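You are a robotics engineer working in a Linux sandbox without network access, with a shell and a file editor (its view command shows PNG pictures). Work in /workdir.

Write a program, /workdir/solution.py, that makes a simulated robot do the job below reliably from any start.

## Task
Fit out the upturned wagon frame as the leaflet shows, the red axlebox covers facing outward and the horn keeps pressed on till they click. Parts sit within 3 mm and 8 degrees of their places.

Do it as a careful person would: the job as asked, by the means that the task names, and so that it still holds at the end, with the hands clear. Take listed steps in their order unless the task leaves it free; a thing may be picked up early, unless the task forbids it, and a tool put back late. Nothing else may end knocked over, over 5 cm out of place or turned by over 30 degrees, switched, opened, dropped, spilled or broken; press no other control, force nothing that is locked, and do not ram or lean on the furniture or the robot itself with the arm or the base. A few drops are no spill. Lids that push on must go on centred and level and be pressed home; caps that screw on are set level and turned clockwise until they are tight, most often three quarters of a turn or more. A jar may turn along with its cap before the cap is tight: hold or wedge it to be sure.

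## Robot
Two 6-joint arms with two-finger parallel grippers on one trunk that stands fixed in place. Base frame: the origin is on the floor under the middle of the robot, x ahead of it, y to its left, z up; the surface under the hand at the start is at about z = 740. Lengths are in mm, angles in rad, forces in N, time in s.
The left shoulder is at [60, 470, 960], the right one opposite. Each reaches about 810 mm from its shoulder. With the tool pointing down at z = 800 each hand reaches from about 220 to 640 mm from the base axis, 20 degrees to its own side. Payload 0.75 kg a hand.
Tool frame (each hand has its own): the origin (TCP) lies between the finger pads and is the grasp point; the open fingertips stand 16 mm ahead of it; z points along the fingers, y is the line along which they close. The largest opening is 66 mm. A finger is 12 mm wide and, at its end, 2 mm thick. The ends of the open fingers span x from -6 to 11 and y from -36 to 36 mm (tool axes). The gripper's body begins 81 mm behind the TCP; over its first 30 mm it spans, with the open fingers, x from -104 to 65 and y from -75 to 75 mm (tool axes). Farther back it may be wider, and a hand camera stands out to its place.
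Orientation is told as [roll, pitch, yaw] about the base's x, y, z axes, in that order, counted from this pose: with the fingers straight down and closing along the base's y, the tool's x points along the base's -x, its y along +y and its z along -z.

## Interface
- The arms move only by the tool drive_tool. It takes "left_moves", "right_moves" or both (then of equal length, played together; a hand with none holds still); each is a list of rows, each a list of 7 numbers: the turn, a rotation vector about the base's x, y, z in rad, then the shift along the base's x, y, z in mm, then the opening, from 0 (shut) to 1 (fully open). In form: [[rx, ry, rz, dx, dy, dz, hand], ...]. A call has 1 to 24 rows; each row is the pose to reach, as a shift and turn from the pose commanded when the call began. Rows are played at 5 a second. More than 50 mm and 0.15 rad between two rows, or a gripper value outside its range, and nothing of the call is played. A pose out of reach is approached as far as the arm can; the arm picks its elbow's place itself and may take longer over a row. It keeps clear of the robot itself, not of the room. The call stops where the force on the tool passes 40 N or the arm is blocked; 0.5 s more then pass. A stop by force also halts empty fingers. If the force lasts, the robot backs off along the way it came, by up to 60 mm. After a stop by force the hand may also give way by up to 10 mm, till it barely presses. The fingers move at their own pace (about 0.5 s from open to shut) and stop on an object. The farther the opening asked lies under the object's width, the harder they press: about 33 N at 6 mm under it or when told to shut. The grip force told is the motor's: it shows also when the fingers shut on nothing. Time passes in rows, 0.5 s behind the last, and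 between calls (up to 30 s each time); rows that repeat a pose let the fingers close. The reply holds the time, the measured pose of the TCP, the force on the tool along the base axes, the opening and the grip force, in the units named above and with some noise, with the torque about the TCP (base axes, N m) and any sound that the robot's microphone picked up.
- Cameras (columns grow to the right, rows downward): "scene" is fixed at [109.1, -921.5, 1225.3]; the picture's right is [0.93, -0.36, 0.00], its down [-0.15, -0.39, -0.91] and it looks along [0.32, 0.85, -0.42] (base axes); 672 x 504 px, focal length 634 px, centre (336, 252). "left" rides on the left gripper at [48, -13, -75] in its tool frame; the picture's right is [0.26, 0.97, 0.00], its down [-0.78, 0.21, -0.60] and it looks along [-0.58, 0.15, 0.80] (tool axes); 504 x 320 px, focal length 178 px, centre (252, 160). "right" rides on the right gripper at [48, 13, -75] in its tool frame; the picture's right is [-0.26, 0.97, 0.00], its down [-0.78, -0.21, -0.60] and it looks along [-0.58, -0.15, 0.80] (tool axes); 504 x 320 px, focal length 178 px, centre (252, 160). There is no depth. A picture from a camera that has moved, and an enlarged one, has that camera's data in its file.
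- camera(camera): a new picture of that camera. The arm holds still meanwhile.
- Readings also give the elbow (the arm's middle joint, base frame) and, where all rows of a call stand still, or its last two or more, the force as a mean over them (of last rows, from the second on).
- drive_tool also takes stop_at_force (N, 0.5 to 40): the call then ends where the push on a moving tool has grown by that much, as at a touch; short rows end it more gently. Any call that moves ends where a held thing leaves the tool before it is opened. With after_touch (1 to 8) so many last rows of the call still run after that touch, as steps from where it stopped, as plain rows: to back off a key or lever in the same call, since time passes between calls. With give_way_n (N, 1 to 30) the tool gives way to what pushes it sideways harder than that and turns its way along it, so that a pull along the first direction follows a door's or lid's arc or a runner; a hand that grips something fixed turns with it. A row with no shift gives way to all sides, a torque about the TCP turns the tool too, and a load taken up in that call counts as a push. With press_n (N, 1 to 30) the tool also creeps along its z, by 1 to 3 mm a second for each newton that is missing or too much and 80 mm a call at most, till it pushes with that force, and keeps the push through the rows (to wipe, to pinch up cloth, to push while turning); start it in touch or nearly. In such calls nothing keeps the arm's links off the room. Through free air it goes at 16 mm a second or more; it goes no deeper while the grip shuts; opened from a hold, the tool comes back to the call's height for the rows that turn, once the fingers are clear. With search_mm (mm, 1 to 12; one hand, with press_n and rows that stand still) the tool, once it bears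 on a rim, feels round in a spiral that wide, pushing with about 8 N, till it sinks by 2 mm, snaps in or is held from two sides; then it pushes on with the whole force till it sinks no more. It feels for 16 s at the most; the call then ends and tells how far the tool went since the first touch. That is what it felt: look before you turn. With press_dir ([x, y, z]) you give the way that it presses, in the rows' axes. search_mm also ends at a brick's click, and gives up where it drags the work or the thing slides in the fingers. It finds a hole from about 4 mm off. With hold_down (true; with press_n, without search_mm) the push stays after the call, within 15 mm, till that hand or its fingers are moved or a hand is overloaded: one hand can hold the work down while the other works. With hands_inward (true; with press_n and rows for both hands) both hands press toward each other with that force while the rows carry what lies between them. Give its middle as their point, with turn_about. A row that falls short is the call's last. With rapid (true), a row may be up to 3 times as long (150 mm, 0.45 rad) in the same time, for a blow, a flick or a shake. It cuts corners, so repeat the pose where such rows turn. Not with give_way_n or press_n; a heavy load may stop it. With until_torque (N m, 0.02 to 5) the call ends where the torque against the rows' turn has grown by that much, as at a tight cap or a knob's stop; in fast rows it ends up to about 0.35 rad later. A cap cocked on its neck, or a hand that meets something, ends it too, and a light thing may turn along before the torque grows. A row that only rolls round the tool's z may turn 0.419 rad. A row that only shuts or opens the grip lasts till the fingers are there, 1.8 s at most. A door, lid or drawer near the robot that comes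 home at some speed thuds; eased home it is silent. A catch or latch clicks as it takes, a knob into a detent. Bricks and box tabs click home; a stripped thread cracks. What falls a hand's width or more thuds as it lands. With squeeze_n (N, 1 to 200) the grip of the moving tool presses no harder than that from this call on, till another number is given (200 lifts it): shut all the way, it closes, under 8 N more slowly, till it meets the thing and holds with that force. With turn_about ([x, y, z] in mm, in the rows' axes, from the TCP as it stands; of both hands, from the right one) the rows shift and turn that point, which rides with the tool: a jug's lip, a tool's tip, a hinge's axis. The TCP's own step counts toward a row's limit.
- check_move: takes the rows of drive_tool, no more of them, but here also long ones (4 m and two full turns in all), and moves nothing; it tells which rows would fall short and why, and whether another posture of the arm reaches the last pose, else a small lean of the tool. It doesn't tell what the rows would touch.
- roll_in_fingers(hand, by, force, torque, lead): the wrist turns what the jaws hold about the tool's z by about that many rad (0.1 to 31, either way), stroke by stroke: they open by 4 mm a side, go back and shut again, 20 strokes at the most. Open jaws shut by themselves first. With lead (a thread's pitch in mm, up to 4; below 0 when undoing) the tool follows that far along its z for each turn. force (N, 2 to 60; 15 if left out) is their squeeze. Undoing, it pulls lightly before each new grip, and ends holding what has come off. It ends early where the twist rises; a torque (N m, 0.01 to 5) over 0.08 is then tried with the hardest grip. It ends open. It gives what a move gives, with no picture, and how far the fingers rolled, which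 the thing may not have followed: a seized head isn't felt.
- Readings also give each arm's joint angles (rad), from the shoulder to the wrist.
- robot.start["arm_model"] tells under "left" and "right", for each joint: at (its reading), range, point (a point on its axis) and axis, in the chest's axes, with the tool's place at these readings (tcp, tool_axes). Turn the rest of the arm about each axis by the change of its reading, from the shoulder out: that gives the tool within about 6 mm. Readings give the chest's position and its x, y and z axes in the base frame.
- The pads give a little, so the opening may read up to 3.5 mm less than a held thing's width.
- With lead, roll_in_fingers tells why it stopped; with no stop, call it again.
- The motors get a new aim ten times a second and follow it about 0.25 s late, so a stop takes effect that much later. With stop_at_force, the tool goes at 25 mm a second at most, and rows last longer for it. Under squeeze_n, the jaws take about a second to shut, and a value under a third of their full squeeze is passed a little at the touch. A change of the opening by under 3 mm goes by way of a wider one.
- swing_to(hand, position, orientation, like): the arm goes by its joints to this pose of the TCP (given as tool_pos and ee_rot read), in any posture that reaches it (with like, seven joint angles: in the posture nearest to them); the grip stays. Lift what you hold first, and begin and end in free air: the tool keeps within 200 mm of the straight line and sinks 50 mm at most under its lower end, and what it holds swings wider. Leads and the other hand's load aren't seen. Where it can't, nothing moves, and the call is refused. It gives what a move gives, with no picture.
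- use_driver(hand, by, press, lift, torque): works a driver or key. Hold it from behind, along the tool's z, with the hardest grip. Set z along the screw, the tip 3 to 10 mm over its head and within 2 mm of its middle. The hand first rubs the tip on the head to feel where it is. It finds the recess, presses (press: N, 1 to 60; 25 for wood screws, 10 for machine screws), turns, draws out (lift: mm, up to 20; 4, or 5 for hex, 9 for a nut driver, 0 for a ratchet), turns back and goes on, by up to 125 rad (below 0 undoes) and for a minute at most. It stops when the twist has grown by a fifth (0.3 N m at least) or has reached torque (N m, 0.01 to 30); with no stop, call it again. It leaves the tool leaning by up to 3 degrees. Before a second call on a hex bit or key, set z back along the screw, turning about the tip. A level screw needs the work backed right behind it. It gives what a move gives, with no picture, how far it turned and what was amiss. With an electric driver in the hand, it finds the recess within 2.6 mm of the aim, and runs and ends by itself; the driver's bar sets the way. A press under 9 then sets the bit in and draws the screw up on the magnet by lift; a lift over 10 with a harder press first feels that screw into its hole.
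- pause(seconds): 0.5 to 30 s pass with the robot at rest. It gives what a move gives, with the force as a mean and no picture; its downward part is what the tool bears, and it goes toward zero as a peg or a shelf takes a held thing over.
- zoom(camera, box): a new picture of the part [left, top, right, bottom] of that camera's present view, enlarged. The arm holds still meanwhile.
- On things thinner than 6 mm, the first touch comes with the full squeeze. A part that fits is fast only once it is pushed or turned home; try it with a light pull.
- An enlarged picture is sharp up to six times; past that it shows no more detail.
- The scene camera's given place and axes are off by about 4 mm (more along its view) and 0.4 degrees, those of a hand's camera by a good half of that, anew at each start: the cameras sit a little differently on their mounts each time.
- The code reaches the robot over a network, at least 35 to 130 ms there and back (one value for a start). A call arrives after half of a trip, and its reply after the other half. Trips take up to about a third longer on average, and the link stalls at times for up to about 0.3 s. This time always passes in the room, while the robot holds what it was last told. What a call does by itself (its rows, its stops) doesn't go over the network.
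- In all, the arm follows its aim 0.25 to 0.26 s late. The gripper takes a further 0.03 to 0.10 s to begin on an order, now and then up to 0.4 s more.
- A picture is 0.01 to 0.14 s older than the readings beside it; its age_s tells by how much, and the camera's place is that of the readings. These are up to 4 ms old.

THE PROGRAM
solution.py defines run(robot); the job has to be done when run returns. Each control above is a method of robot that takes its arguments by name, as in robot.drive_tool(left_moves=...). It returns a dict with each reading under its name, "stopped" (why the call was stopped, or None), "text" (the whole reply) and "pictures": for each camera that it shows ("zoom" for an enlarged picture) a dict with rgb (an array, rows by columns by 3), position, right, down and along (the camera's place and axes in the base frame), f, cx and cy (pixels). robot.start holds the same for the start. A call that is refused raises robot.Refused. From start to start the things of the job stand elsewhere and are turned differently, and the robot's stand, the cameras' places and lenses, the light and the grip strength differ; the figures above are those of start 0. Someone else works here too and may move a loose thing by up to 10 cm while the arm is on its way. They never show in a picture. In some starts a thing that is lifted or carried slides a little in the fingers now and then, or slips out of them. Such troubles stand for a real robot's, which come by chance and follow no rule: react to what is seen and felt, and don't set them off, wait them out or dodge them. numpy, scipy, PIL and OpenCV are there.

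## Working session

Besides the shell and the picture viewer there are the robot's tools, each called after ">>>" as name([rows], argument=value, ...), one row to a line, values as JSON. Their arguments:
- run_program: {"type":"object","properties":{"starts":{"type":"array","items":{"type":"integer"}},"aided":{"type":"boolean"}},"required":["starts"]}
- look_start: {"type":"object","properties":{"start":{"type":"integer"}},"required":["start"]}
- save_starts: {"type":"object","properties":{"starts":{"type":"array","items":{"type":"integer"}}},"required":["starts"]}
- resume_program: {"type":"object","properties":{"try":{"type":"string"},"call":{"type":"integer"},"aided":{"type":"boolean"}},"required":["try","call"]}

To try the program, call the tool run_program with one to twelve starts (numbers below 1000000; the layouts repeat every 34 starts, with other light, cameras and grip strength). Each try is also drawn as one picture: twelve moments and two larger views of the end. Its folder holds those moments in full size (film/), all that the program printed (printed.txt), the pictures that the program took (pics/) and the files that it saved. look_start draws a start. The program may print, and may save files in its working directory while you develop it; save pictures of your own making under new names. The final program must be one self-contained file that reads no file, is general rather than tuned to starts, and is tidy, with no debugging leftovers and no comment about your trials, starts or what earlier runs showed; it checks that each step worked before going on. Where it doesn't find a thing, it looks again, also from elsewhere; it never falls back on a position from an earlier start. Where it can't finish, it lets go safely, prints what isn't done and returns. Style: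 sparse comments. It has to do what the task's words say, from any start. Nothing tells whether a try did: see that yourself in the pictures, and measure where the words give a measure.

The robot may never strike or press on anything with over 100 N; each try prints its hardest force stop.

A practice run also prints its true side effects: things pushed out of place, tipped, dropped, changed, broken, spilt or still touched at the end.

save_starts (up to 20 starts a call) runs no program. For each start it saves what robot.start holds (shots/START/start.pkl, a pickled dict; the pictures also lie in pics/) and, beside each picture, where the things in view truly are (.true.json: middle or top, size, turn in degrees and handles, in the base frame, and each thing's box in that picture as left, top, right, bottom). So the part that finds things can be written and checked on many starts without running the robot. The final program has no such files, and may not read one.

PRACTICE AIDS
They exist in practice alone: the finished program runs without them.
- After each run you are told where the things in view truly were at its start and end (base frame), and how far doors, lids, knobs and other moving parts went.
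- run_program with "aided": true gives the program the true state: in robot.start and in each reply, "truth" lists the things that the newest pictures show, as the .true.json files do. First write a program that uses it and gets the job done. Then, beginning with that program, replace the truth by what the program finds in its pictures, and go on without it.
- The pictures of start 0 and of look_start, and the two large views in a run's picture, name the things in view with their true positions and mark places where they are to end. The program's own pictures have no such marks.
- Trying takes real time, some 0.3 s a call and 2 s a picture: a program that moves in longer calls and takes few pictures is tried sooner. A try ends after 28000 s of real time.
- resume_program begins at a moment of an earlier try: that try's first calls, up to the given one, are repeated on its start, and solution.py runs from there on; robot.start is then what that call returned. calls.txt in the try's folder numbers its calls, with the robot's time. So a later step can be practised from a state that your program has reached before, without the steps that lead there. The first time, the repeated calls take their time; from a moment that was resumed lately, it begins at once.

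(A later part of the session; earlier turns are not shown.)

```bash
cd /workdir && cat src/h_worker.py src/i_grips.py src/i_room.py
```

```text
# ---------------------------------------------------------------- moving about and looking

SPANS = {"spring": 50, "axlebox": 65, "keep": 80, "cylinder": 80, "buffer": 85, "wheelset": 180}


class Scout:
    """Moves the arms through free air and keeps the picture of the bench up to date."""

    def __init__(self, robot):
        self.robot = robot
        self.arms = [Arm(robot, "left"), Arm(robot, "right")]
        self.bench, self.busy = Bench(), self.arms[0]

    def room(self, arm, T, things):
        load = [at(arm.load.T, SKINS[arm.load.kind])] if arm.load else []
        return gap(at(T, np.vstack([PALM_SKIN, finger_skin(arm.width), *load])), things)

    def route(self, arm, goal):
        """The lowest way to the goal that stays clear of everything."""
        start, things = arm.T, self.bench.things()
        ends = [(T[:3, 3], self.room(arm, T, things) - 1.5) for T in (start, goal)]

        def clear(q):
            T = arm.forward(q + arm.offsets)
            return self.room(arm, T, things) >= min(16, *(room + 0.15 * norm(T[:3, 3] - p) for p, room in ends))

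        for height in (0, 70, 100, 130, 170, 220, 280):
            back = max(height - 170, 0) * X
            stops = [start] + [arm.drawn_in(shifted(T, (TABLE + height - T[2, 3]) * Z - back))
                               for T in (start, goal) if T[2, 3] < TABLE + height] + [goal]
            legs = [arm.path(a, b, 32, 7) for a, b in zip(stops, stops[1:])]
            if all(clear(q) for leg in legs for q in leg):
                return [q for leg in legs for q in leg + leg[-1:]][:-1]
        raise Trouble(f"no clear way for the {arm.name} arm")

    def park(self, arm):
        home = pose((290, 540 * arm.side, 1000), DOWN)
        if norm(arm.T[:3, 3] - home[:3, 3]) > 50:
            self.busy = arm
            arm.follow(self.route(arm, home))

    def go(self, arm, goal, opening=None):
        for other in self.arms:
            if other is not arm:
                self.park(other)
        self.busy = arm
        if opening and opening != arm.opening:
            arm.jaws(opening)
        arm.follow(self.route(arm, goal))

    def facing(self, arm, point, distance, turn=0.0, lean=0.0, sway=0.0):
        """A pose from which the camera sees the point beside the fingertips."""
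        R = about_z(heading(point - arm.shoulder)) @ rot([sway * DEG, -lean * DEG, 0]) @ about_z(turn * DEG) @ DOWN
        return pose(point - R @ (arm.mount[:3, 3] + distance * unit(np.array([-0.25, 0.06 * arm.side, 1]))), R)

    def face(self, arm, point, distance, turn=0.0, lean=0.0):
        for more, tilt in sorted(itertools.product((0, 50, 100), range(-20, 65, 4)),
                                 key=lambda option: option[0] + abs(option[1] - lean)):
            T = self.facing(arm, point, distance + more, turn, tilt)
            if arm.reaches(T, 15) and self.room(arm, T, self.bench.things()) > 18:
                return self.go(arm, T)
        raise Trouble(f"the {arm.name} camera can't get there")

    def viewpoint(self, arm, point, distance, earlier=(), without=None):
        """A pose near the present one with a free sight of the point, well apart from earlier views."""
        options, things = [], self.bench.things(without)
        for more, turn, lean, sway in itertools.product((0, 50, 110), (0, 50, -50, 100, -100), (-12, 0, 15, 30, 45),
                                                        (0, 20, -20, 35, -35)):
            T = self.facing(arm, point, distance + more, turn, lean, sway)
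            if arm.reaches(T, 10):
                sight = at(T, arm.mount[:3, 3]) - point
                alike = sum(max(0, 42 * DEG - angle(sight, view.eye - point)) for view in earlier)
                options.append((6 * alike + 2 * angle(sight, Z) ** 2 + 0.4 * norm(arm.joints(T) - arm.q) + more / 50, T))
        marks, best = point + circle(7, 4, 6), (np.inf, None)
        for cost, T in sorted(options, key=lambda option: option[0]):
            if cost < best[0] and self.room(arm, T, things) > 15:
                eye = at(T, arm.mount[:3, 3])
                hidden = np.any([shape.hides(at(inv(place), eye), at(inv(place), marks)) for shape, place in things], 0)
                best = min(best, (cost + 3 * hidden.mean(), T), key=lambda option: option[0])
        if best[1] is None:
            raise Trouble(f"the {arm.name} camera can't get there")
        return best[1]

    def sight_frame(self, arm):
        """Looks for the frame before the arm is calibrated."""
        for x, y, turn in ((490, 0, 40), (480, 140, 20), (480, -140, 60), (400, 0, 0), (580, 0, 40)):
            self.face(arm, np.array([x, y, TABLE]), 400, turn * arm.side, 20)
            picture = arm.look().source
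            arm.gains = white_balance(picture["rgb"])
            view = arm.view(picture)
            found = spot_frame([view], strewn(8000, (520, 0, TABLE), (230, 320, 10)), 1.0)
            if found.score > 0.6 and found.count > 350:
                return view, found
        raise Trouble("the wagon frame is not to be seen")

    def calibrate(self):
        """Finds the cameras' mounts and the joints' offsets from views of the frame."""
        sightings, targets = [], {}
        for arm in self.arms:
            first, found = self.sight_frame(arm)
            views, readings, fingers = [first], [], []
            for distance, turn, lean in ((260, 0, 25), (230, -70, 0), (300, 0, 0), (230, 75, 0), (300, 130, 0)):
                self.face(arm, found.T[:3, 3] + 30 * Z, distance, turn * arm.side, lean)
                readings.append(arm.rest(1.0))
                views.append(arm.look())
                if abs(turn) < 100:
                    fingers.append(arm.look(first.centre - [0, 10], 2.5))
            fit_told(arm, readings, views[1:])
            if fit_mount(arm, fingers).score < 0.75:
                raise Trouble(f"the {arm.name} fingers are not to be seen")
            if found.T[:3, 0] @ targets.setdefault("frame", found.T)[:3, 0] < 0:
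                found.T = found.T @ pose(R=about_z(np.pi))
            for k, old in enumerate(views):
                view = arm.view(old.source)
                guesses = scatter(np.array([targets["frame"] if k else found.T] * 300), 5, 1)
                sightings.append((arm, view, "frame", spot_frame([view], guesses, 0.5)))
                misses = fit_offsets(sightings, targets)
        if (misses > 15).sum() > 1 or max(abs(arm.offsets[0]) for arm in self.arms) > 4.5 * DEG:
            raise Trouble("the views of the frame don't agree")
        self.bench.frame = targets["frame"]
        return [sighting[:2] for sighting in sightings]

    def recalibrate(self, shots):
        """Refines the calibration with the boards, which lie at other reaches than the frame."""
        targets = {"frame": self.bench.frame, **self.bench.boards}
        for _ in range(2):
            sightings = []
            for arm, old in shots:
                view = arm.view(old.source)
                for name, shape in (("frame", FRAME), (arm.name, BOARD)):
                    if norm(view.eye - targets[name][:3, 3]) < 480:
                        found = fit(shape, targets[name], [view], prior=belief(3, 0.5), reaches=(4, 2))
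                        if found.score > 0.6 and found.count > 60:
                            sightings.append((arm, view, name, found))
            fit_offsets(sightings, targets)
        self.bench.frame, self.bench.boards = targets.pop("frame"), targets

    def sweep(self, arm, vary=0.0):
        """Pictures of this arm's half of the table: whole ones and enlarged ones."""
        whole, enlarged = [], []
        for x, y, lean in ((350, 120, 0), (455, 150, 0), (540, 180, 6), (600, 220, 20),
                           (600, 420, 20), (550, 420, 3), (455, 420, 0), (350, 400, 0)):
            dx, dy, turn = RANDOM.uniform(-1, 1, 3) * vary * (45, 60, 0.5)
            self.go(arm, arm.drawn_in(pose((x + dx, (y + dy) * arm.side, 1015), rot([0, -lean * DEG, turn]) @ DOWN)), OPEN)
            whole.append(arm.look())
            enlarged += [arm.look((u, 0), 2) for u in (0, whole[0].size[0])]
        return [(arm, view) for view in whole], [(arm, view) for view in enlarged]

    def map_fixtures(self, whole):
        bench, views = self.bench, [view for _, view in whole]
        for arm in {arm for arm, _ in whole}:
            board = spot_board([view for by, view in whole if by is arm], arm.side)
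            if board is not None:
                bench.boards[arm.name] = board
        if bench.leaflet is None:
            bench.leaflet, bench.outline = spot_leaflet(views), table_outline(views)
        if bench.leaflet is None or len(bench.boards) < 2:
            raise Trouble("the boards or the leaflet are not to be seen")

    def nearest(self, point):
        return min(self.arms, key=lambda arm: norm(point - arm.shoulder) + 60 * arm.side)

    def inspect(self, kinds, T, arm=None):
        """Looks at a spot from two or more sides and notes the part that is there."""
        bench, point, views = self.bench, T[:3, 3], []
        arm = arm or self.nearest(point)
        span = max(SPANS[kind] for kind in kinds)
        others = bench.wagon() + bench.loose() + [(LEAFLET, bench.leaflet)]
        while len(views) < 4:
            self.go(arm, self.viewpoint(arm, point, 150 + 0.4 * span, views), OPEN)
            views.append(arm.look_at(point, span))
            if len(views) < 2:
                continue
            if "wheelset" in kinds:
                kind, found = "wheelset", refit("wheelset", T, views[-2:], others, belief((4, 4, 2), (1, 1, 4)), 0.2)
            else:
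                kind, found = locate(kinds, views[-2:], point, bench, others)
            trace("inspect", kind, found.score, found.T[:3, 3], angle(found.T[:3, 2], Z) / DEG)
            if found.score > 0.55:
                return bench.add(kind, found.T)
            if kind is None and len(views) > 2:
                break
        return None

    def survey(self, arms, shots=None, vary=0.0):
        """Looks over the table for all parts whose place isn't known."""
        bench, whole, enlarged = self.bench, [], []
        for arm in arms:
            more = self.sweep(arm, vary)
            whole, enlarged = whole + more[0], enlarged + more[1]
        if shots:
            self.map_fixtures(whole)
            self.recalibrate(shots + whole)
        views = [arm.view(view.source) for arm, view in enlarged]
        for T in spot_wheelsets(views, bench) if bench.missing("wheelset") else ():
            if clearance(T[None, :3, 3], bench.loose()) > 5:
                self.inspect(("wheelset",), T)
        cells, votes = clues(views, bench)
        while True:
            spots = []
            for family, kinds in enumerate(FAMILIES):
                own = votes[..., family]
                for _ in range(sum(max(bench.missing(kind), 0) for kind in kinds)):
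                    if own.max() > 0.33:
                        near = norm(cells - cells.reshape(-1, 3)[own.argmax()], axis=2) < (15, 22, 32)[family]
                        blobs = ndimage.label(near & (own > 0.5 * own.max()))[0]
                        spots.append((cells[blobs == blobs.flat[own.argmax()]].mean(0), kinds))
                        own[near] = 0
            if not spots:
                return
            for point, kinds in sorted(spots, key=lambda spot: -spot[0][1]):
                if clearance(point[None], bench.loose()) > 2:
                    self.inspect(kinds, pose(point))
# ---------------------------------------------------------------- choosing grips

TIP = np.array([3.4, 0, 16])


class Grip:
    """The tool's pose on a part: the fingers close along an axis and reach past a point by some depth."""

    def __init__(self, point, closing, tilt, depth, width, cost=0.0):
        along = rot(tilt * DEG * closing) @ -Z
        R = np.c_[np.cross(closing, along), closing, along]
        self.T, self.width, self.cost = pose(point - R @ (TIP - depth * Z), R), width, cost
        self.point = np.array(point, float)


def spins(step, flips):
    return np.array([pose(R=about_z(a * DEG) @ rot(flip * DEG * X)) for a in range(0, 360, step) for flip in flips])


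ANY_TILT = range(-180, 180, 9)
GRIPS = {
    "spring": [Grip(0 * Z, Y, tilt, depth, 11.5, cost)
               for tilt in range(-90, 91, 9) for depth, cost in ((5, 0), (3, 0.5), (1.5, 1.5))],
    "cylinder": [Grip(z * Z, Y, tilt, 4.5, 32, cost) for tilt in ANY_TILT for z, cost in ((1, 0), (4, 0.4))],
    "axlebox": [Grip(1.3 * Y, s * closing, tilt, depth, width, cost) for closing, width in ((Y, 18.6), (X, 27))
                for s in (1, -1) for tilt in ANY_TILT for depth, cost in ((5.5, 0), (3, 0.8))],
    "keep": [Grip(z * Z, closing, tilt, depth, width, cost) for closing, width in ((Y, 12), (X, 44))
             for tilt in ANY_TILT for z, depth, cost in ((1, 4, 0), (1.5, 3, 0.5), (1, 1, 1.5), (0, 1.5, 1.5))],
    "buffer": [Grip(z * Z, Y, s * (90 + tilt), 5, 16, (tilt / 15) ** 2 + cost) for z, cost in ((2, 0), (4.5, 0.2))
               for s in (1, -1) for tilt in (-45, -30, -15, -8, 0, 8, 15, 30, 45)],
    "wheelset": [Grip(0 * Z, Y, 90 + tilt, 10, 12) for tilt in (-16, -8, 0, 8, 16)],
}
SYMMETRIES = {"spring": spins(15, (0, 180)), "cylinder": spins(15, (0,)), "axlebox": spins(360, (0,)),
              "keep": spins(180, (0,)), "buffer": spins(6, (0,)), "wheelset": spins(6, (0, 180))}
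ROUND = ("spring", "cylinder", "buffer", "wheelset")


def matched(kind, T, place):
    """The pose that fills the place and is turned least from T."""
    if kind in ROUND:
        axis = place[:3, 2] * (-1 if kind in ("spring", "wheelset") and place[:3, 2] @ T[:3, 2] < 0 else 1)
        return pose(place[:3, 3], rot(unit(np.cross(T[:3, 2], axis)) * angle(T[:3, 2], axis)) @ T[:3, :3])
    return max(place @ SYMMETRIES[kind], key=lambda option: option[:3, 0] @ T[:3, 0])


class Stand:
    """A pose of the tool at a part, and how far the fingers open there."""

    def __init__(self, cost=np.inf, T=None, opening=OPEN):
        self.cost, self.T, self.opening = cost, T, opening
        self.place = None


class Plan:
    def __init__(self, cost=np.inf, arm=None, part=None, grip=None, pick=None, put=None):
        self.cost, self.arm, self.part, self.grip, self.pick, self.put = cost, arm, part, grip, pick, put


def snugness(T, width, things):
    """A cost for how little room the hand has, and how far to open it."""
    best = np.inf, OPEN
    if gap(at(T, PALM_SKIN), things, 8) > 5:
        for slack, more in ((14, 0), (8, 0.4), (5, 1.5)):
            room = gap(at(T, finger_skin(width + slack)), things, 4)
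            if room > 0.6:
                best = min(best, (more + 0.7 * max(0, 2.9 - room) ** 2, width + slack))
            if not -3.5 < room < 2.5:
                break
    return best


def best_stand(arm, poses, costs, widths, things, limit):
    best = Stand()
    for i in np.argsort(costs):
        if costs[i] >= min(best.cost, limit):
            break
        if arm.reaches(poses[i], 3) and arm.reaches(shifted(poses[i], 40 * Z)):
            cost, opening = snugness(poses[i], widths[i], things)
            if costs[i] + cost < best.cost:
                best = Stand(costs[i] + cost, poses[i], opening)
    return best


def plan_move(arm, part, goals, bench, penalties=0.0, care=1.0, limit=25.0):
    """The best way for an arm to bring a part to one of the goals with a single grip."""
    starts, skews = part.T @ SYMMETRIES[part.kind], np.zeros(len(SYMMETRIES[part.kind]))
    if part.kind not in ROUND:
        skews = np.repeat([0, 13, -13, 26, -26], len(starts)) * DEG
        starts = pose(part.middle) @ turns(np.outer(skews, Z)) @ pose(-part.middle) @ np.tile(starts, (5, 1, 1))
    options, things = [], bench.things(part)
    for grip in GRIPS[part.kind]:
        picks, puts = starts @ grip.T, goals @ grip.T
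        first = arm.strain(picks) + abs(skews) / (5 * DEG) + 3 * picks[:, 2, 1] ** 2
        second = care * arm.strain(puts) + penalties
        options.append((grip.cost + first.min() + second.min(), grip, picks, first, puts, second))
    best = Plan()
    for least, grip, picks, first, puts, second in sorted(options, key=lambda option: option[0]):
        spare = min(best.cost, limit) - least
        if not spare > 0:
            break
        put = best_stand(arm, puts, second, np.full(len(puts), grip.width), things, second.min() + spare)
        pick = best_stand(arm, picks, first, grip.width + 28 * abs(skews), things,
                          first.min() + spare + second.min() - put.cost)
        if grip.cost + pick.cost + put.cost < best.cost:
            best = Plan(grip.cost + pick.cost + put.cost, arm, part, grip, pick, put)
            put.place = put.T @ inv(grip.T)
    return best
# ---------------------------------------------------------------- choosing places on the table

def rim(x, y, step=16):
    return mirrored(lattice(np.arange(x, 0, -step), y, 0), lattice(x, np.arange(y, 0, -step), 0))


FOOTPRINT = np.vstack([rim(END, 78), mirrored(lattice(142, 0, 0))])
BUFFER_ROOM = mirrored(lattice((140, 158, 176, 194), (30, 58), 0))
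HEADSTOCK, TRAIL = 119.0, 270.0
TOW_GRIPS = {end: np.array([Grip(np.array([end * HEADSTOCK, y, 26]), s * X, tilt, 10, 12).T
                            for y in (18, -18) for s in (1, -1) for tilt in range(-45, 46, 9)]) for end in (1, -1)}


def spread(poses, points):
    """The points under each of many poses."""
    return points @ poses[:, :3, :3].transpose(0, 2, 1) + poses[:, None, :3, 3]


def towed(frames, ends, shifts):
    """Where the frames get to when one headstock is drawn along a line and the other end trails."""
    axes = frames[:, :3, 0] * ends[:, None]
    askew = wrap(heading(axes.T) - heading(shifts.T))
    out = turns(np.outer(2 * np.arctan(np.tan(askew / 2) * np.exp(-norm(shifts, axis=1) / TRAIL)) - askew, Z)) @ frames
    out[:, :3, 3] = frames[:, :3, 3] + shifts + HEADSTOCK * (axes - out[:, :3, 0] * ends[:, None])
    return out


def tow_path(frame, end, shift):
    shares = np.linspace(0, 1, 2 + int(norm(shift) / 7))
    return towed(np.array([frame] * len(shares)), np.full(len(shares), end), np.outer(shares, shift))


def beside(frames, points):
    """How far each point lies from the room that the wagon takes up in each pose."""
    local = abs(spread(np.linalg.inv(frames), points)[..., :2])
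    return np.minimum(*(norm(np.maximum(local - half, 0), axis=2) for half in ((END, 78), (165, 58))))


def in_the_way(bench, path):
    rooms = [beside(path, at(part.T, part.shape.bounds)).min(1) for part in bench.parts]
    return [part for part, room in zip(bench.parts, rooms) if room.min() < min(18, room[0]) or room[-1] < 30]


@cache
def leans(kind, index):
    """For each way that the tool can lean as it fills a place: a cost, and its position and axis on the frame."""
    if index:
        mirror = np.diag([*np.where(PLACES[kind][index][:2, 3] < 0, -1, 1), 1, 1])
        return [(cost, mirror @ T) for cost, T in leans(kind, 0)]
    frame, best = pose(TABLE * Z), {}
    things = [(FRAME, frame)] + [(SHAPES[other], frame @ T) for other in ORDER[:ORDER.index(kind)] for T in PLACES[other]]
    for grip in sorted(GRIPS[kind], key=lambda grip: grip.cost):
        for T in PLACES[kind][0] @ SYMMETRIES[kind] @ grip.T:
            lean = tuple(np.round(6 * T[:2, 2]))
            least = best.get(lean, (5,))[0]
            if T[2, 2] < -0.65 and grip.cost < least - 0.3:
                cost = grip.cost + snugness(frame @ T, grip.width, things)[0]
                if cost < least:
                    best[lean] = cost, T
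    return list(best.values())


def effort(frames, arm, kind, index):
    """How awkward it is to fill a place, for each of many poses of the frame."""
    return np.min([cost + arm.strain(frames @ T) for cost, T in leans(kind, index)], 0)


def plan_tow(bench, arms, jobs, count=6000):
    """Up to three tows that make the weighted jobs easier: for each the end to hold and the frame's path."""
    def free(frames, points):
        W = spread(frames, points)
        sheet = at(inv(bench.leaflet), W)
        return np.min([bench.off_boards(W), np.maximum(-sheet[..., 0], abs(sheet[..., 1]) - 212) - 25,
                       bench.inside(W) + 40, W[..., 0] - TRUNK + 40], 0).min(1)

    def cost(frames):
        W = spread(frames, needed)
        total = (np.maximum(70 + at(inv(bench.leaflet), W)[..., 0].max(1), 0) / 25) ** 2
        total += 4 * ((np.maximum(60 - bench.inside(W), 0) / 30) ** 2).mean(1)
        for (arm, kind, index), weight in jobs.items():
            total += weight * np.minimum(effort(frames, arm, kind, index), 12)
        return total

    now, buffers = bench.frame[None], [kind for kind, _ in bench.fitted].count("buffer")
    body = np.vstack([FOOTPRINT, BUFFER_ROOM[abs(BUFFER_ROOM[:, 0]) < (160 if buffers else 0)]])
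    needed = body if buffers == 4 else np.vstack([FOOTPRINT, BUFFER_ROOM])
    ends, shifts = RANDOM.choice((1, -1), (3, count)), RANDOM.normal(size=(3, count, 3)) * [100, 100, 0]
    stops, margin = np.tile(now, (4, count, 1, 1)), min(free(now, body)[0] - 1, 8)
    costs, options = np.zeros(count), []
    for leg in range(3):
        stops[leg + 1] = towed(stops[leg], ends[leg], shifts[leg])
        costs += np.where(free(stops[leg + 1], body) > margin, 1.2 + norm(shifts[leg], axis=1) / 200, np.inf)
        for end in (1, -1):
            own = (ends[leg] == end) & np.isfinite(costs)
            costs[own] += 0.3 * np.min([np.maximum(*(arm.strain(frames[own] @ grip) for frames in stops[leg:leg + 2]))
                                        for arm in arms for grip in TOW_GRIPS[end][1:10]], 0)
        sound = np.flatnonzero(np.isfinite(costs))
        if not len(sound):
            break
        final = sound[free(stops[leg + 1, sound], needed) > 12]
        crowd = (beside(stops[leg + 1, final], np.array([part.middle for part in bench.parts])) < 45).sum(1)
        options += [(total, stops[:leg + 1, i], ends[:leg + 1, i], shifts[:leg + 1, i])
                    for total, i in zip(costs[final] + cost(stops[leg + 1, final]) + 0.7 * crowd, final)]
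        drawn = RANDOM.choice(sound, count)
        stops, costs = stops[:, drawn], costs[drawn]
        ends, shifts = (np.concatenate([legs[:leg + 1, drawn], legs[leg + 1:]]) for legs in (ends, shifts))
    present = cost(now)[0] - 1 + 20 * (free(now, needed)[0] < 2 and buffers < 4)
    for _, *legs in sorted((option for option in options if option[0] < present), key=lambda option: option[0]):
        tows = [(end, tow_path(frame, end, shift)) for frame, end, shift in zip(*legs)]
        if all(free(path, body).min() > margin for _, path in tows):
            return tows
    return []


def set_down_poses(bench, part, arm, index, frames):
    """Poses on the table, clear of these poses of the frame, and how awkward it would be to go on from each."""
    kind, cells = part.kind, table_grid(bench.height, 0, 20).reshape(-1, 3)
    room = np.min([shape.distance(at(inv(T), cells + 14 * Z), 200) for shape, T in bench.fixtures()[2:] + bench.loose(part)]
                  + [beside(frames, cells).min(0) - 15, bench.inside(cells) - 25, abs(bench.off_boards(cells)) + 32], 0)
    room -= norm(part.shape.hull, axis=1).max()
    tools = np.tile(pose(R=DOWN), (len(cells), 1, 1))
    tools[:, :3, 3] = cells + 20 * Z
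    costs = np.minimum(arm.strain(tools), norm(cells - arm.shoulder, axis=1) / 100)
    costs += norm(cells - part.middle, axis=1) / 300 + (np.maximum(60 - room, 0) / 25) ** 2
    costs[(room < 36) | (cells[:, 0] < TRUNK + 70)] = np.inf
    stances = np.array([pose(-(part.shape.hull @ R[2]).min() * Z, about_z(a * DEG) @ R) for R in CUBE for a in range(0, 90, 15)])
    stances = stances[stances[:, 2, 3] < max(18, stances[:, 2, 3].min() + 1)]
    last = min(leans(kind, index), key=lambda lean: min(lean[0] + arm.strain(frames[-1:] @ lean[1])[0], 20) + lean[1][2, 2])[1]
    grips = SYMMETRIES[kind] @ inv(PLACES[kind][index]) @ last
    poses, penalties = [], []
    while len(poses) < 12 and np.isfinite(costs.min()):
        spot = cells[costs.argmin()]
        poses.append(pose(spot) @ stances)
        direct = arm.strain((poses[-1][:, None] @ grips).reshape(-1, 4, 4)).reshape(len(stances), -1).min(1)
        halfway = poses[-1].copy()
        halfway[:, :3, 2] = -unit(1.01 * Z + stances[:, :3, 2])
        penalties.append(costs.min() + np.minimum(1.5 * direct, 11 + np.minimum(arm.strain(halfway), 5) + 9 * (stances[:, 2, 2] < -0.5)))
        costs[norm(cells - spot, axis=1) < 70] = np.inf
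    if not poses:
        raise Trouble("no room on the table")
    return np.vstack(poses), np.concatenate(penalties)
```

```bash
cd /workdir && cat src/j_handler.py src/k_fitter.py exp/log.py exp/full.py tools/t.sh tools/pm.py tools/sub.py tools/off.py
```

```text
# ---------------------------------------------------------------- handling parts

ENTRY = {"spring": 9, "cylinder": 9, "axlebox": 28, "wheelset": 19, "keep": 7, "buffer": 15.5}
HOVER = {"spring": 50, "cylinder": 25, "axlebox": 44, "wheelset": 36, "keep": 23, "buffer": 33}
PUSH = {"spring": 7, "cylinder": 9, "axlebox": 10, "wheelset": 9, "keep": 18, "buffer": 11}


def way_in(kind, place):
    return -place[:3, 2] if kind == "buffer" else -Z


def sits(kind, T, place):
    miss = step_to(T, matched(kind, T, place))
    return miss[:3] @ way_in(kind, place) < 2 and norm(miss[:3]) < 2.8 and norm(miss[3:]) < 7 * DEG


class Handler(Scout):
    """Picks parts up, fits them and sets them down."""

    def reach_for(self, arm, goal, way):
        for _ in range(3):
            if arm.glide(shifted(goal, -14 * way), way, 10) < 1.5:
                break
        for left in (7, 2.5, 0.2):
            arm.creep(shifted(goal, -left * way), way)

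    def pick(self, plan):
        arm, part, bench = plan.arm, plan.part, self.bench
        away = unit(Z - plan.pick.T[:3, 1] * plan.pick.T[2, 1])
        self.go(arm, shifted(plan.pick.T, 32 * away + part.bias * Z), OPEN)
        view = arm.look_at(part.middle, SPANS[part.kind])
        found = refit(part.kind, shifted(part.T, part.bias * Z), [view], bench.wagon() + bench.loose(part), belief((2, 2, 0.5), 1))
        trace("before pick", part.kind, found.score, step_to(part.T, found.T)[:3], part.bias)
        bench.parts.remove(part)
        bench.hints.append((part.kind, part.T))
        if found.score < 0.45 or norm(found.T[:3, 3] - part.middle) > 6:
            raise Trouble(f"the {part.kind} has been moved")
        arm.jaws(plan.pick.opening)
        goal = shifted(plan.pick.T, found.T[:3, 3] - part.middle)
        self.reach_for(arm, goal, -away)
        trace("at pick", step_to(goal, arm.T)[:3], step_to(goal, arm.T)[3:] / DEG)
        off = (goal - arm.T)[:3, 3] @ arm.T[:3, :3] * [1, 0, 1]
        arm.jaws(0, 3)
        trace("width", arm.width, plan.grip.width, arm.reply[arm.name + "_gripper_force"])
        if not -5 < arm.width - plan.grip.width < 4:
            raise Trouble(f"the fingers missed the {part.kind}")
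        arm.load = Part(part.kind, shifted(inv(plan.grip.T), off))
        bench.hints.pop()
        self.lift(arm)
        self.check_load(arm)

    def lift(self, arm, height=40):
        """Raises the hand; a buffer that sticks in its hole is drawn out first."""
        if arm.load and arm.load.kind == "buffer":
            for place in self.bench.frame @ PLACES["buffer"]:
                x, y, out = at(inv(place) @ arm.T, arm.load.middle)
                if np.hypot(x, y) < 8 and -5 < out < 22:
                    arm.line(shifted(arm.T, (28 - out) * place[:3, 2]), 4)
        goal = shifted(arm.T, height * Z)
        arm.line(goal if arm.reaches(goal) else arm.drawn_in(goal), 10)

    def let_go(self, arm, opening):
        arm.jaws(opening)
        arm.load = None
        self.lift(arm, 45)

    def check_load(self, arm, view=None):
        """Measures how the part sits in the fingers."""
        load = arm.load
        view = view or arm.look_at(at(arm.T, load.middle), SPANS[load.kind])
        T = arm.T @ load.T
        found = refit(load.kind, T, [view], self.bench.wagon(), belief((1.5, 0.4, 1), (1.5, 4, 1.5), arm.T[:3, :3]))
        step = step_to(load.T, inv(arm.T) @ found.T)
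        trace("in hand", found.score, step[:3], step[3:] / DEG)
        if found.score > 0.4:
            load.T = inv(arm.T) @ found.T
        return found.score > 0.4

    def check_frame(self, arm, views, more=()):
        """The frame as this arm sees it now."""
        bench = self.bench
        blockers = [(*thing, 0.5) for thing in [*bench.wagon()[1:], *bench.loose(), *more]]
        blockers += [(arm.load.shape, arm.T @ arm.load.T, 1.5)] if arm.load else []
        prior = belief((4, 4, 1.5), (0.3, 0.3, 2))
        found = fit(FRAME, bench.frame, views[:1], blockers, prior, (8, 5, 3), gap=5)
        found = fit(FRAME, found.T, views, blockers, prior, (4, 2), anchor=bench.frame, gap=5)
        step = step_to(bench.frame, found.T)
        trace("frame", found.score, step[:3], step[3:] / DEG)
        if found.score < 0.5:
            raise Trouble("the frame has been moved")
        bench.frame = on_table(*found.T[:2, 3], heading(found.T[:, 0]))
        return found.T

    def find_frame(self, arm):
        """Looks for the frame from above, near where it was and then farther around."""
        bench = self.bench
        for distance, turn, mm in ((260, 0, 15), (360, 40, 70), (400, -30, 150)):
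            self.face(arm, bench.frame[:3, 3] + 30 * Z, distance, turn * arm.side, 15)
            found = spot_frame([arm.look()], scatter(np.array([bench.frame] * 40 * mm), (mm, mm, 0), (0, 0, 4 + mm / 5)))
            trace("find frame", found.score, found.count, step_to(bench.frame, found.T)[:3], step_to(bench.frame, found.T)[3:] / DEG)
            if found.score > 0.55 and found.count > 300:
                bench.frame = on_table(*found.T[:2, 3], heading(found.T[:, 0] * (found.T[:, 0] @ bench.frame[:, 0])))
                return
        raise Trouble("the wagon frame is not to be seen")

    def aim(self, arm, place, planned):
        """The tool's pose that puts its load in the place, from new pictures."""
        load = arm.load
        between = (at(arm.T, load.middle) + at(self.bench.frame, place[:3, 3])) / 2
        views = [arm.look(), arm.look_at(between, SPANS[load.kind] + 15)]
        frame = self.check_frame(arm, views)
        if not self.check_load(arm, views[1]):
            raise Trouble(f"the {load.kind} is not seen in the fingers")
        return matched(load.kind, planned @ load.T, frame @ place) @ inv(load.T)

    def line_up(self, arm, place, planned, way):
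        """Brings the load to the mouth of its place. Gives the tool's final pose."""
        kind = arm.load.kind
        goal, mouth = self.aim(arm, place, planned), ENTRY[kind] + 2
        for attempt in range(5):
            for _ in range(3):
                if arm.glide(shifted(goal, -mouth * way), way, HOVER[kind] - mouth) < 0.9 + 0.15 * attempt:
                    break
            goal = self.aim(arm, place, arm.T)
            miss = step_to(arm.T @ arm.load.T, goal @ arm.load.T)
            trace("lined up", miss[:3] @ self.bench.frame[:3, :3], miss[3:] @ self.bench.frame[:3, :3] / DEG)
            if norm(np.cross(miss[:3], way)) < 1.1 + 0.15 * attempt and norm(miss[3:]) < (2.5 + 0.5 * attempt) * DEG:
                return goal
        raise Trouble(f"the {kind} can't be lined up")

    def press(self, arm, goal, way, most, at_end=4.5):
        """Creeps on till the tool is past the goal or is held back by so many newtons. Tells whether something clicked."""
        start = left = (goal - arm.T)[:3, 3] @ way
        softness, sent, lag, click = arm.softness(way)[1], 0, 0, False
        while not click and left > -0.5 * at_end and lag < softness * (most if left > 1.2 else at_end):
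            if lag > 2.5:
                arm.shove(way, 3)
                sent += 3 * softness
            else:
                sent += max(arm.creep(shifted(goal, at_end * way), way, 0.5, 3), 0.5)
            left = (goal - arm.T)[:3, 3] @ way
            sent = max(sent, start - left)
            lag, click = sent - start + left, "snap" in arm.reply.get("heard", "")
            trace("press", (arm.T - goal)[:3, 3] @ self.bench.frame[:3, :3], lag / softness, -arm.force @ way, arm.reply.get("heard", ""))
        if lag > 3:
            arm.shove(way, (1 - lag) / softness)
        return click

    def insert(self, arm, place, stand):
        kind, goal = arm.load.kind, stand.T
        way = way_in(kind, self.bench.frame @ place)
        self.go(arm, shifted(goal, -HOVER[kind] * way + 10 * (1 + way[2]) * Z))
        for _ in range(4):
            goal = self.line_up(arm, place, goal, way)
            if self.press(arm, goal, way, PUSH[kind], PUSH[kind] if kind == "keep" else 4.5):
                break
            left = (self.aim(arm, place, arm.T) - arm.T)[:3] @ arm.load.T[:, 3]
            trace("seated", left @ self.bench.frame[:3, :3])
            if left @ way < 2:
                break
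            arm.line(shifted(arm.T, (left @ way - ENTRY[kind] - 10) * way), 4)
        else:
            raise Trouble(f"the {kind} doesn't go in")
        self.let_go(arm, stand.opening)

    def set_down(self, arm, stand):
        load = arm.load
        self.go(arm, shifted(stand.T, 30 * Z))
        height = 6 if self.check_load(arm) else 22
        goal = matched(load.kind, stand.T @ load.T, stand.place) @ inv(load.T)
        arm.glide(shifted(goal, height * Z), -Z, 20)
        self.press(arm, goal, -Z, 4.5)
        self.bench.hints.append((load.kind, arm.T @ load.T))
        self.let_go(arm, stand.opening)

    def tow(self, end, path):
        """Draws the frame along by a headstock."""
        bench, grips = self.bench, TOW_GRIPS[end]
        options = []
        for arm in self.arms:
            costs = np.max([arm.strain(frame @ grips) for frame in path], 0)
            rolls = np.array([[arm.joints(frame @ grip)[5] for frame in path[[0, -1]]] for grip in grips])
            costs[(abs(rolls).max(1) > 2.7) | (np.ptp(rolls, axis=1) > 2.5)] = np.inf
            options.append((best_stand(arm, path[0] @ grips, costs, np.full(len(grips), 14), bench.things(), 25), arm))
        stand, arm = min(options, key=lambda option: option[0].cost)
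        if stand.T is None:
            raise Trouble("the frame can't be gripped")
        grip = inv(path[0]) @ stand.T
        self.go(arm, shifted(stand.T, 42 * Z), stand.opening)
        frame = self.check_frame(arm, [arm.look()])
        arm.glide(shifted(frame @ grip, 20 * Z), -Z, 16)
        for left in (10, 3, 0):
            arm.creep(shifted(frame @ grip, left * Z), -Z)
        arm.jaws(0, 3)
        if not 9 < arm.width < 16:
            raise Trouble("the fingers missed the frame")
        tools = [shifted(T @ grip, (frame @ grip - stand.T)[:3, 3] + 3 * Z) for T in path[1:]]
        arm.follow([arm.joints(T) - arm.offsets for T in tools])
        for _ in range(2):
            trace("towed", (tools[-1] - arm.T)[:3, 3], arm.force, arm.width)
            arm.nudge(np.clip((tools[-1] - arm.T)[:3, 3] * [1, 1, 0], -12, 12))
        trace("towed", (tools[-1] - arm.T)[:3, 3], arm.force, arm.width)
        arm.follow([arm.q])
        bench.frame = path[-1]
        self.let_go(arm, stand.opening)
        self.find_frame(arm)
# ---------------------------------------------------------------- the job

class Fitter(Handler):
    """Works through the leaflet, one step at a time."""

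    def __init__(self, robot):
        super().__init__(robot)
        self.berth, self.tows, self.regrips, self.searches = None, 0, 0, 0
        self.surveyed = self.upset = self.doubt = False

    def owner(self, kind):
        return self.arms[kind not in ("buffer", "wheelset")]

    def undone(self):
        return [(kind, i) for kind in ORDER for i in range(len(PLACES[kind])) if (kind, i) not in self.bench.fitted]

    def verify(self, kind, index, arm=None):
        """Notes whether a part is seen to sit in its place, starting with the arm that is above it."""
        bench, place, views = self.bench, PLACES[kind][index], []
        bench.fitted.discard((kind, index))
        point = at(bench.frame, place[:3, 3])
        for attempt in range(3):
            if attempt or not arm:
                arm = arm or self.nearest(point)
                self.go(arm, self.viewpoint(arm, point, 125 + 0.4 * SPANS[kind], views), OPEN)
            whole = arm.look()
            views.append(arm.look_at(point, SPANS[kind] + 5))
            frame = self.check_frame(arm, [whole, views[-1]], [(SHAPES[kind], bench.frame @ place)])
            prior = belief(0.6 + 2 * abs(way_in(kind, place)), 3, frame[:3, :3])
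            found = refit(kind, frame @ place, views[-1:], bench.wagon(frame), prior)
            miss = step_to(found.T, matched(kind, found.T, frame @ place))
            trace("verify", kind, index, found.score, miss[:3] @ frame[:3, :3], miss[3:] / DEG)
            if found.score > 0.5 and sits(kind, found.T, frame @ place):
                return bench.fitted.add((kind, index))
        if found.score > 0.6:
            bench.parts.append(Part(kind, found.T))
        else:
            bench.hints.append((kind, found.T))

    def plan_aside(self, part, index, frames):
        """A move that stands the part upright where its arm can take it well."""
        goals, penalties = set_down_poses(self.bench, part, self.owner(part.kind), index, frames)
        return min((plan_move(arm, part, goals, self.bench, penalties, limit=40) for arm in self.arms), key=lambda plan: plan.cost)

    def awkwardness(self, kind):
        """For each open place of a kind, how hard it is to reach."""
        return {i: effort(self.bench.frame[None], self.owner(kind), kind, i)[0]
                for other, i in self.undone() if other == kind}

    def arrange(self):
        """Takes a step toward having the frame where the arms reach all of it. Tells whether one was needed."""
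        bench, current = self.bench, self.undone()[0][0]
        early, stuck = current == "buffer", min(self.awkwardness(current).values()) > 6
        if not stuck and self.berth and self.berth[0] == early and abs(at(self.berth[1] - bench.frame, FOOTPRINT)).max() < 15:
            return False
        now, later = 3 if stuck else 0.7, 0.05 if early else 0.3
        jobs = {(self.owner(kind), kind, i): now if kind == current else later for kind, i in self.undone()}
        tows = plan_tow(bench, self.arms, jobs) if self.tows < 12 else []
        if not tows:
            self.berth = early, bench.frame
            return False
        whole = np.vstack([path for _, path in tows])
        for part in in_the_way(bench, whole):
            plan = self.plan_aside(part, 0, whole)
            trace("aside", part.kind, part.middle, plan.cost)
            if plan.arm:
                self.pick(plan)
                self.set_down(plan.arm, plan.put)
                self.follow_hints()
        self.tows += 1
        trace("tow", len(tows), tows[0][0], tows[0][1][-1][:3, 3], heading(tows[0][1][-1][:, 0]) / DEG)
        self.tow(*tows[0])
        return True

    def fit_next(self):
        bench, kind = self.bench, self.undone()[0][0]
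        awkward = self.awkwardness(kind)
        index = max(awkward, key=lambda i: awkward[i] if awkward[i] < 6 else -awkward[i])
        place, parts = bench.frame @ PLACES[kind][index], [part for part in bench.parts if part.kind == kind]
        plan = min((plan_move(arm, part, place @ SYMMETRIES[kind], bench, care=1.5) for part in parts for arm in self.arms),
                   key=lambda plan: plan.cost)
        trace("plan", kind, index, plan.cost, plan.arm and plan.arm.name, plan.arm and plan.part.middle,
              plan.arm and np.array([angle(stand.T[:3, 2], -Z) / DEG for stand in (plan.pick, plan.put)]))
        excess = plan.cost - 1.5 * min(awkward[index], 6) - 2
        if excess > 1:
            aside = min((self.plan_aside(part, index, bench.frame[None]) for part in parts), key=lambda plan: plan.cost)
            trace("regrasp", aside.cost, aside.arm and aside.part.middle, aside.arm and aside.put.T[:3, 3])
            if aside.cost < excess and self.regrips < (2 if plan.arm else 4):
                self.regrips += 1
                self.pick(aside)
                return self.set_down(aside.arm, aside.put)
        if not plan.arm:
            raise Trouble(f"no way to bring a {kind} to its place")
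        self.regrips = 0
        self.pick(plan)
        self.insert(plan.arm, PLACES[kind][index], plan.put)
        plan.arm.jaws(OPEN)
        self.verify(kind, index, plan.arm)

    def follow_hints(self):
        while self.bench.hints:
            kind, T = self.bench.hints.pop()
            self.inspect((kind,), T)

    def audit(self):
        """Looks again at the fitted parts that nothing holds down."""
        fitted = self.bench.fitted
        covers = {"spring": lambda i: ("axlebox", i), "axlebox": lambda i: ("wheelset", i // 2)}
        for kind, i in sorted(fitted, key=lambda job: at(self.bench.frame, PLACES[job[0]][job[1]][:3, 3])[1]):
            if kind not in covers or covers[kind](i) not in fitted:
                self.verify(kind, i)
        self.doubt = False

    def recover(self):
        """Gets the hand up and empty, and finds the frame again."""
        arm, bench = self.busy, self.bench
        arm.rest()
        if arm.width < 4:
            arm.load = None
        if not arm.load and arm.opening < arm.width + 1:
            arm.jaws(arm.width + 10)
        if arm.T[2, 3] < TABLE + 130:
            self.lift(arm, min(TABLE + 140 - arm.T[2, 3], 80))
        if self.surveyed:
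            self.find_frame(arm)
        if arm.load:
            load = Part(arm.load.kind, arm.T @ arm.load.T)
            goals, costs = set_down_poses(bench, load, self.owner(load.kind), 0, bench.frame[None])
            tools = (goals[:, None] @ SYMMETRIES[load.kind][::4] @ inv(arm.load.T)).reshape(-1, 4, 4)
            costs = np.repeat(costs, len(tools) // len(goals)) + arm.strain(tools)
            stand = best_stand(arm, tools, costs, np.full(len(tools), arm.width + 1), bench.things(), 60)
            if stand.T is None:
                raise Trouble(f"the {load.kind} can't be set down")
            stand.place = stand.T @ arm.load.T
            self.set_down(arm, stand)
        self.upset = False

    def step(self):
        bench = self.bench
        if self.upset:
            self.recover()
        elif not self.surveyed:
            self.bench = Bench()
            self.survey(self.arms[::-1], self.calibrate())
            self.surveyed = True
        elif bench.hints:
            self.follow_hints()
        elif self.doubt:
            self.audit()
        elif any(bench.missing(kind) > 0 for kind in ORDER) and self.searches < 2:
            self.searches += 1
            self.survey(self.arms[::-1], vary=1.0)
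        elif not any(part.kind == self.undone()[0][0] for part in bench.parts):
            self.searches = 1
            raise Trouble(f"a {self.undone()[0][0]} is not to be found")
        elif not self.arrange():
            self.fit_next()
            self.doubt = not self.undone()

    def work(self):
        troubles = Counter()
        while (self.undone() or self.doubt or self.upset) and troubles[len(self.undone())] < 7:
            try:
                self.step()
            except (Trouble, self.robot.Refused) as trouble:
                trace("TROUBLE", trouble)
                troubles[len(self.undone())] += 1
                self.upset, self.searches = True, min(self.searches, 1)
                self.doubt |= not self.busy.synced
        for arm in self.arms:
            self.park(arm)
        if self.undone():
            print("Not fitted:", ", ".join(f"{count} {kind}" for kind, count in Counter(kind for kind, _ in self.undone()).items()))
import pickle, time, traceback
np.set_printoptions(precision=2,suppress=True,linewidth=170)
LOG=[]
class Logged:
    def __init__(s,robot):
        s.r=robot; s.start=robot.start; s.Refused=robot.Refused; s.n=0; s.last=dict(robot.start); s.truth=robot.start.get('truth')
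        LOG.append(dict(n=0,name='start',args={},rep={k:v for k,v in robot.start.items() if k!='pictures'}))
    def __getattr__(s,name):
        def call(**a):
            t=time.time(); s.n+=1
            r=getattr(s.r,name)(**a)
            if 'left_tool_pos' in r or 'right_tool_pos' in r: s.last={**s.last,**r}
            if r.get('truth'): s.truth=r['truth']
            LOG.append(dict(n=s.n,name=name,args=a,dt=time.time()-t,rep={k:v for k,v in r.items() if k!='pictures'},last={k:v for k,v in s.last.items() if k not in('pictures','arm_model','truth','text')},pics={c:{k:v for k,v in p.items() if k!='rgb'} for c,p in r.get('pictures',{}).items()}))
            return r
        return call
def run(robot):
    try: main(Logged(robot))
    finally: pickle.dump(LOG,open('log.pkl','wb'))
_look=Arm.look
def look(self,*a,**k):
    v=_look(self,*a,**k)
    LOG[-1].update(arm=self.name,q=v.q,cam=v.T,tool=self.T,width=self.width,gains=self.gains,tag=TAG[0],stack=[f.name for f in traceback.extract_stack()[-5:-1]])
    return v
Arm.look=look
TAG=[None]
R_=[None]
def trace(*a):
    r=R_[0]; f=lambda x:'%.2f'%x if isinstance(x,(float,np.floating)) else '['+' '.join('%.1f'%y for y in x)+']' if isinstance(x,np.ndarray) else str(x)
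    s='%d %.0fs '%(r.n,r.last['time_s'])+' '.join(map(f,a))
    open('trace.txt','a').write(s+'\n')
    if LOUD[0]: print(s)
LOUD=[False]
def run(robot):
    R_[0]=Logged(robot)
    try: main(R_[0])
    finally: pickle.dump(LOG,open('log.pkl','wb')); print('cpu %.0f'%time.process_time())
def save(J,name):
    B=J.bench
    pickle.dump(dict(n=J.robot.n,own={k:v for k,v in J.__dict__.items() if k not in('robot','arms','bench','busy','start0')},busy=J.arms.index(J.busy),start=getattr(J,'start0',J.robot.start),arms=[{k:(v if k!='load' else v and (v.kind,v.T)) for k,v in A.__dict__.items() if k not in('robot','reply')} for A in J.arms],
        bench={**B.__dict__,'parts':[{k:v for k,v in p.__dict__.items() if k!='shape'} for p in B.parts]}),open(name+'.pkl','wb'))
    trace('saved',name)
def restore(cls,r,fn):
    S=pickle.load(open('/workdir/runs/'+fn+'.pkl','rb')); now=r.start; r.start=S['start']; J=cls(r); J.start0=S['start']; r.n=S['n']
    for A,d in zip(J.arms,S['arms']):
        A.__dict__.update(d); A.load=A.load and Part(*A.load)
    J.__dict__.update(S.get('own',dict(surveyed=True))); J.busy=J.arms[S.get('busy',1)]; J.bench.__dict__.update(S['bench']); P=[]
    for d in J.bench.parts: P.append(Part(d['kind'],d['T'])); P[-1].__dict__.update(d)
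    J.bench.parts=P
    return J
def tr(r,name):
    t=r.truth; t=t['things'] if isinstance(t,dict) else t
    F=[x for x in t if x['name']=='wagon frame'][0]; T=on_table(*F['centre'][:2],F['yaw']*DEG)
    print('  TRUE',F['centre'],F['yaw'],[(at(inv(T),x['centre']).round(1).tolist(),x['tilt'],x['foot_top_z']) for x in t if name in x['name'] and norm(at(inv(T),x['centre']))<170])
heard=lambda A:[(k,v) for k,v in A.reply.items() if k not in('text','truth','pictures','stopped','time_s') and not k.startswith(('left','right','chest'))] or ''
def choose(J,A,kind):
    B=J.bench
    i=min(range(len(PLACES[kind])),key=lambda i:norm((B.frame@PLACES[kind][i])[:3,3]-A.shoulder)); place=PLACES[kind][i]
    plans=[plan_move(A,p,B.frame@place@SYMMETRIES[kind],B) for p in B.parts if p.kind==kind]; plan=min(plans,key=lambda p:p.cost)
    print(kind,np.round([p.cost for p in plans],1),'tilts %.0f %.0f'%(angle(plan.pick.T[:3,2],-Z)/DEG,angle(plan.put.T[:3,2],-Z)/DEG))
    return i,place,plan
_step=Fitter.step
def step(J):
    if J.surveyed: save(J,'S%d'%J.robot.n)
    _step(J)
Fitter.step=step
def report(r):
    T=open('trace.txt').read().splitlines()
    print('; '.join(l.replace('TROUBLE ','')[:70] for l in T if 'TROUBLE' in l)[:700])
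def main(r):
    J=restore(Fitter,r,RESUME) if RESUME else Fitter(r)
    if not RESUME: J.start0={**r.start,'pictures':{k:{**p,'rgb':np.zeros_like(p['rgb'])[:,:,:1].repeat(3,2)} for k,p in r.start['pictures'].items() if k!='scene'}}
    try: J.work()
    finally: report(r)
RESUME=None
#!/bin/bash
# t.sh RUN a b : trace lines for calls a..b
awk -v a=$2 -v b=$3 '$1>=a && $1<=b {$2=""; print}' /workdir/runs/$1/trace.txt | cut -c1-${4:-120}
# pm.py RUN cols i j k ... : pictures by call number (a-b ranges), 'z' prefix = zooms only
exec(open('/workdir/tools/dev.py').read())
run=sys.argv[1]; L,E=runpics(run); ims=[]
for a in sys.argv[3:]:
    z=a[0]=='z'; a=a.lstrip('z'); lo,hi=(map(int,a.split('-')) if '-' in a else (int(a),)*2)
    for e in E:
        if lo<=e['n']<=hi and (not z or e['name']=='zoom'):
            im=(255*(e['pic']['rgb'][:,:,::-1]/255)**.8).astype(np.uint8).copy(); cv2.putText(im,str(e['n']),(4,14),0,.5,(255,255,255),1,cv2.LINE_AA); ims.append(im)
grid('a.png',ims,int(sys.argv[2]))
def sub(f,*pairs):
    f=f if '/' in f else '/workdir/src/'+f; s=open(f).read()
    for a,b in pairs:
        assert a in s,(f,a); s=s.replace(a,b)
    open(f,'w').write(s)
def between(f,a,b,new):
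    f=f if '/' in f else '/workdir/src/'+f; s=open(f).read(); i=s.index(a); j=s.index(b,i+1) if b else len(s)
    open(f,'w').write(s[:i]+new+s[j:])
exec(open('/workdir/tools/dev.py').read())
def trace(*a): print(*a)
class R0: pass
def load(fn,cls=None):
    S=pickle.load(open('/workdir/runs/'+fn+'.pkl','rb')); r=R0(); r.start=S['start']; J=(cls or Fitter)(r)
    for A,d in zip(J.arms,S['arms']):
        A.__dict__.update(d); A.load=A.load and Part(*A.load)
    J.__dict__.update(S.get('own',dict(surveyed=True))); J.busy=J.arms[S.get('busy',1)]; J.bench.__dict__.update(S['bench']); P=[]
    for d in J.bench.parts: P.append(Part(d['kind'],d['T'])); P[-1].__dict__.update(d)
    J.bench.parts=P
    return J
def plan_view(B,frames=(),marks=(),txt=''):
    s=2.4; im=np.full((int(700/s),int(1300/s),3),40,np.uint8); px=lambda p:(int((650-p[1])/s),int((880-p[0])/s))
    xs=np.arange(880,180,-s)[:im.shape[0]];ys=np.arange(650,-650,-s)[:im.shape[1]]
    G=np.stack([*np.meshgrid(xs,ys,indexing='ij')],-1); im[B.inside(G)>0]=(60,90,60)
    poly=lambda P,c:cv2.polylines(im,[cv2.convexHull(np.array([px(p) for p in P]))],True,c)
    for y in(470,-470): cv2.circle(im,px((60,y)),int(540/s),(120,120,120),1)
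    for sh,T in B.fixtures(): poly(at(T,sh.hull),(150,200,220))
    for k,F in enumerate([B.frame,*frames]): poly(at(F,rim(125,78)),[(0,0,255),(0,255,255),(255,255,0),(255,0,255)][k%4])
    for p in B.parts: poly(at(p.T,p.shape.hull),{'spring':(255,150,0),'axlebox':(0,165,255)}.get(p.kind,(255,255,255)))
    for m in marks: cv2.circle(im,px(m),7,(0,0,255),1)
    cv2.putText(im,txt,(4,16),0,.5,(255,255,255),1); return im
```

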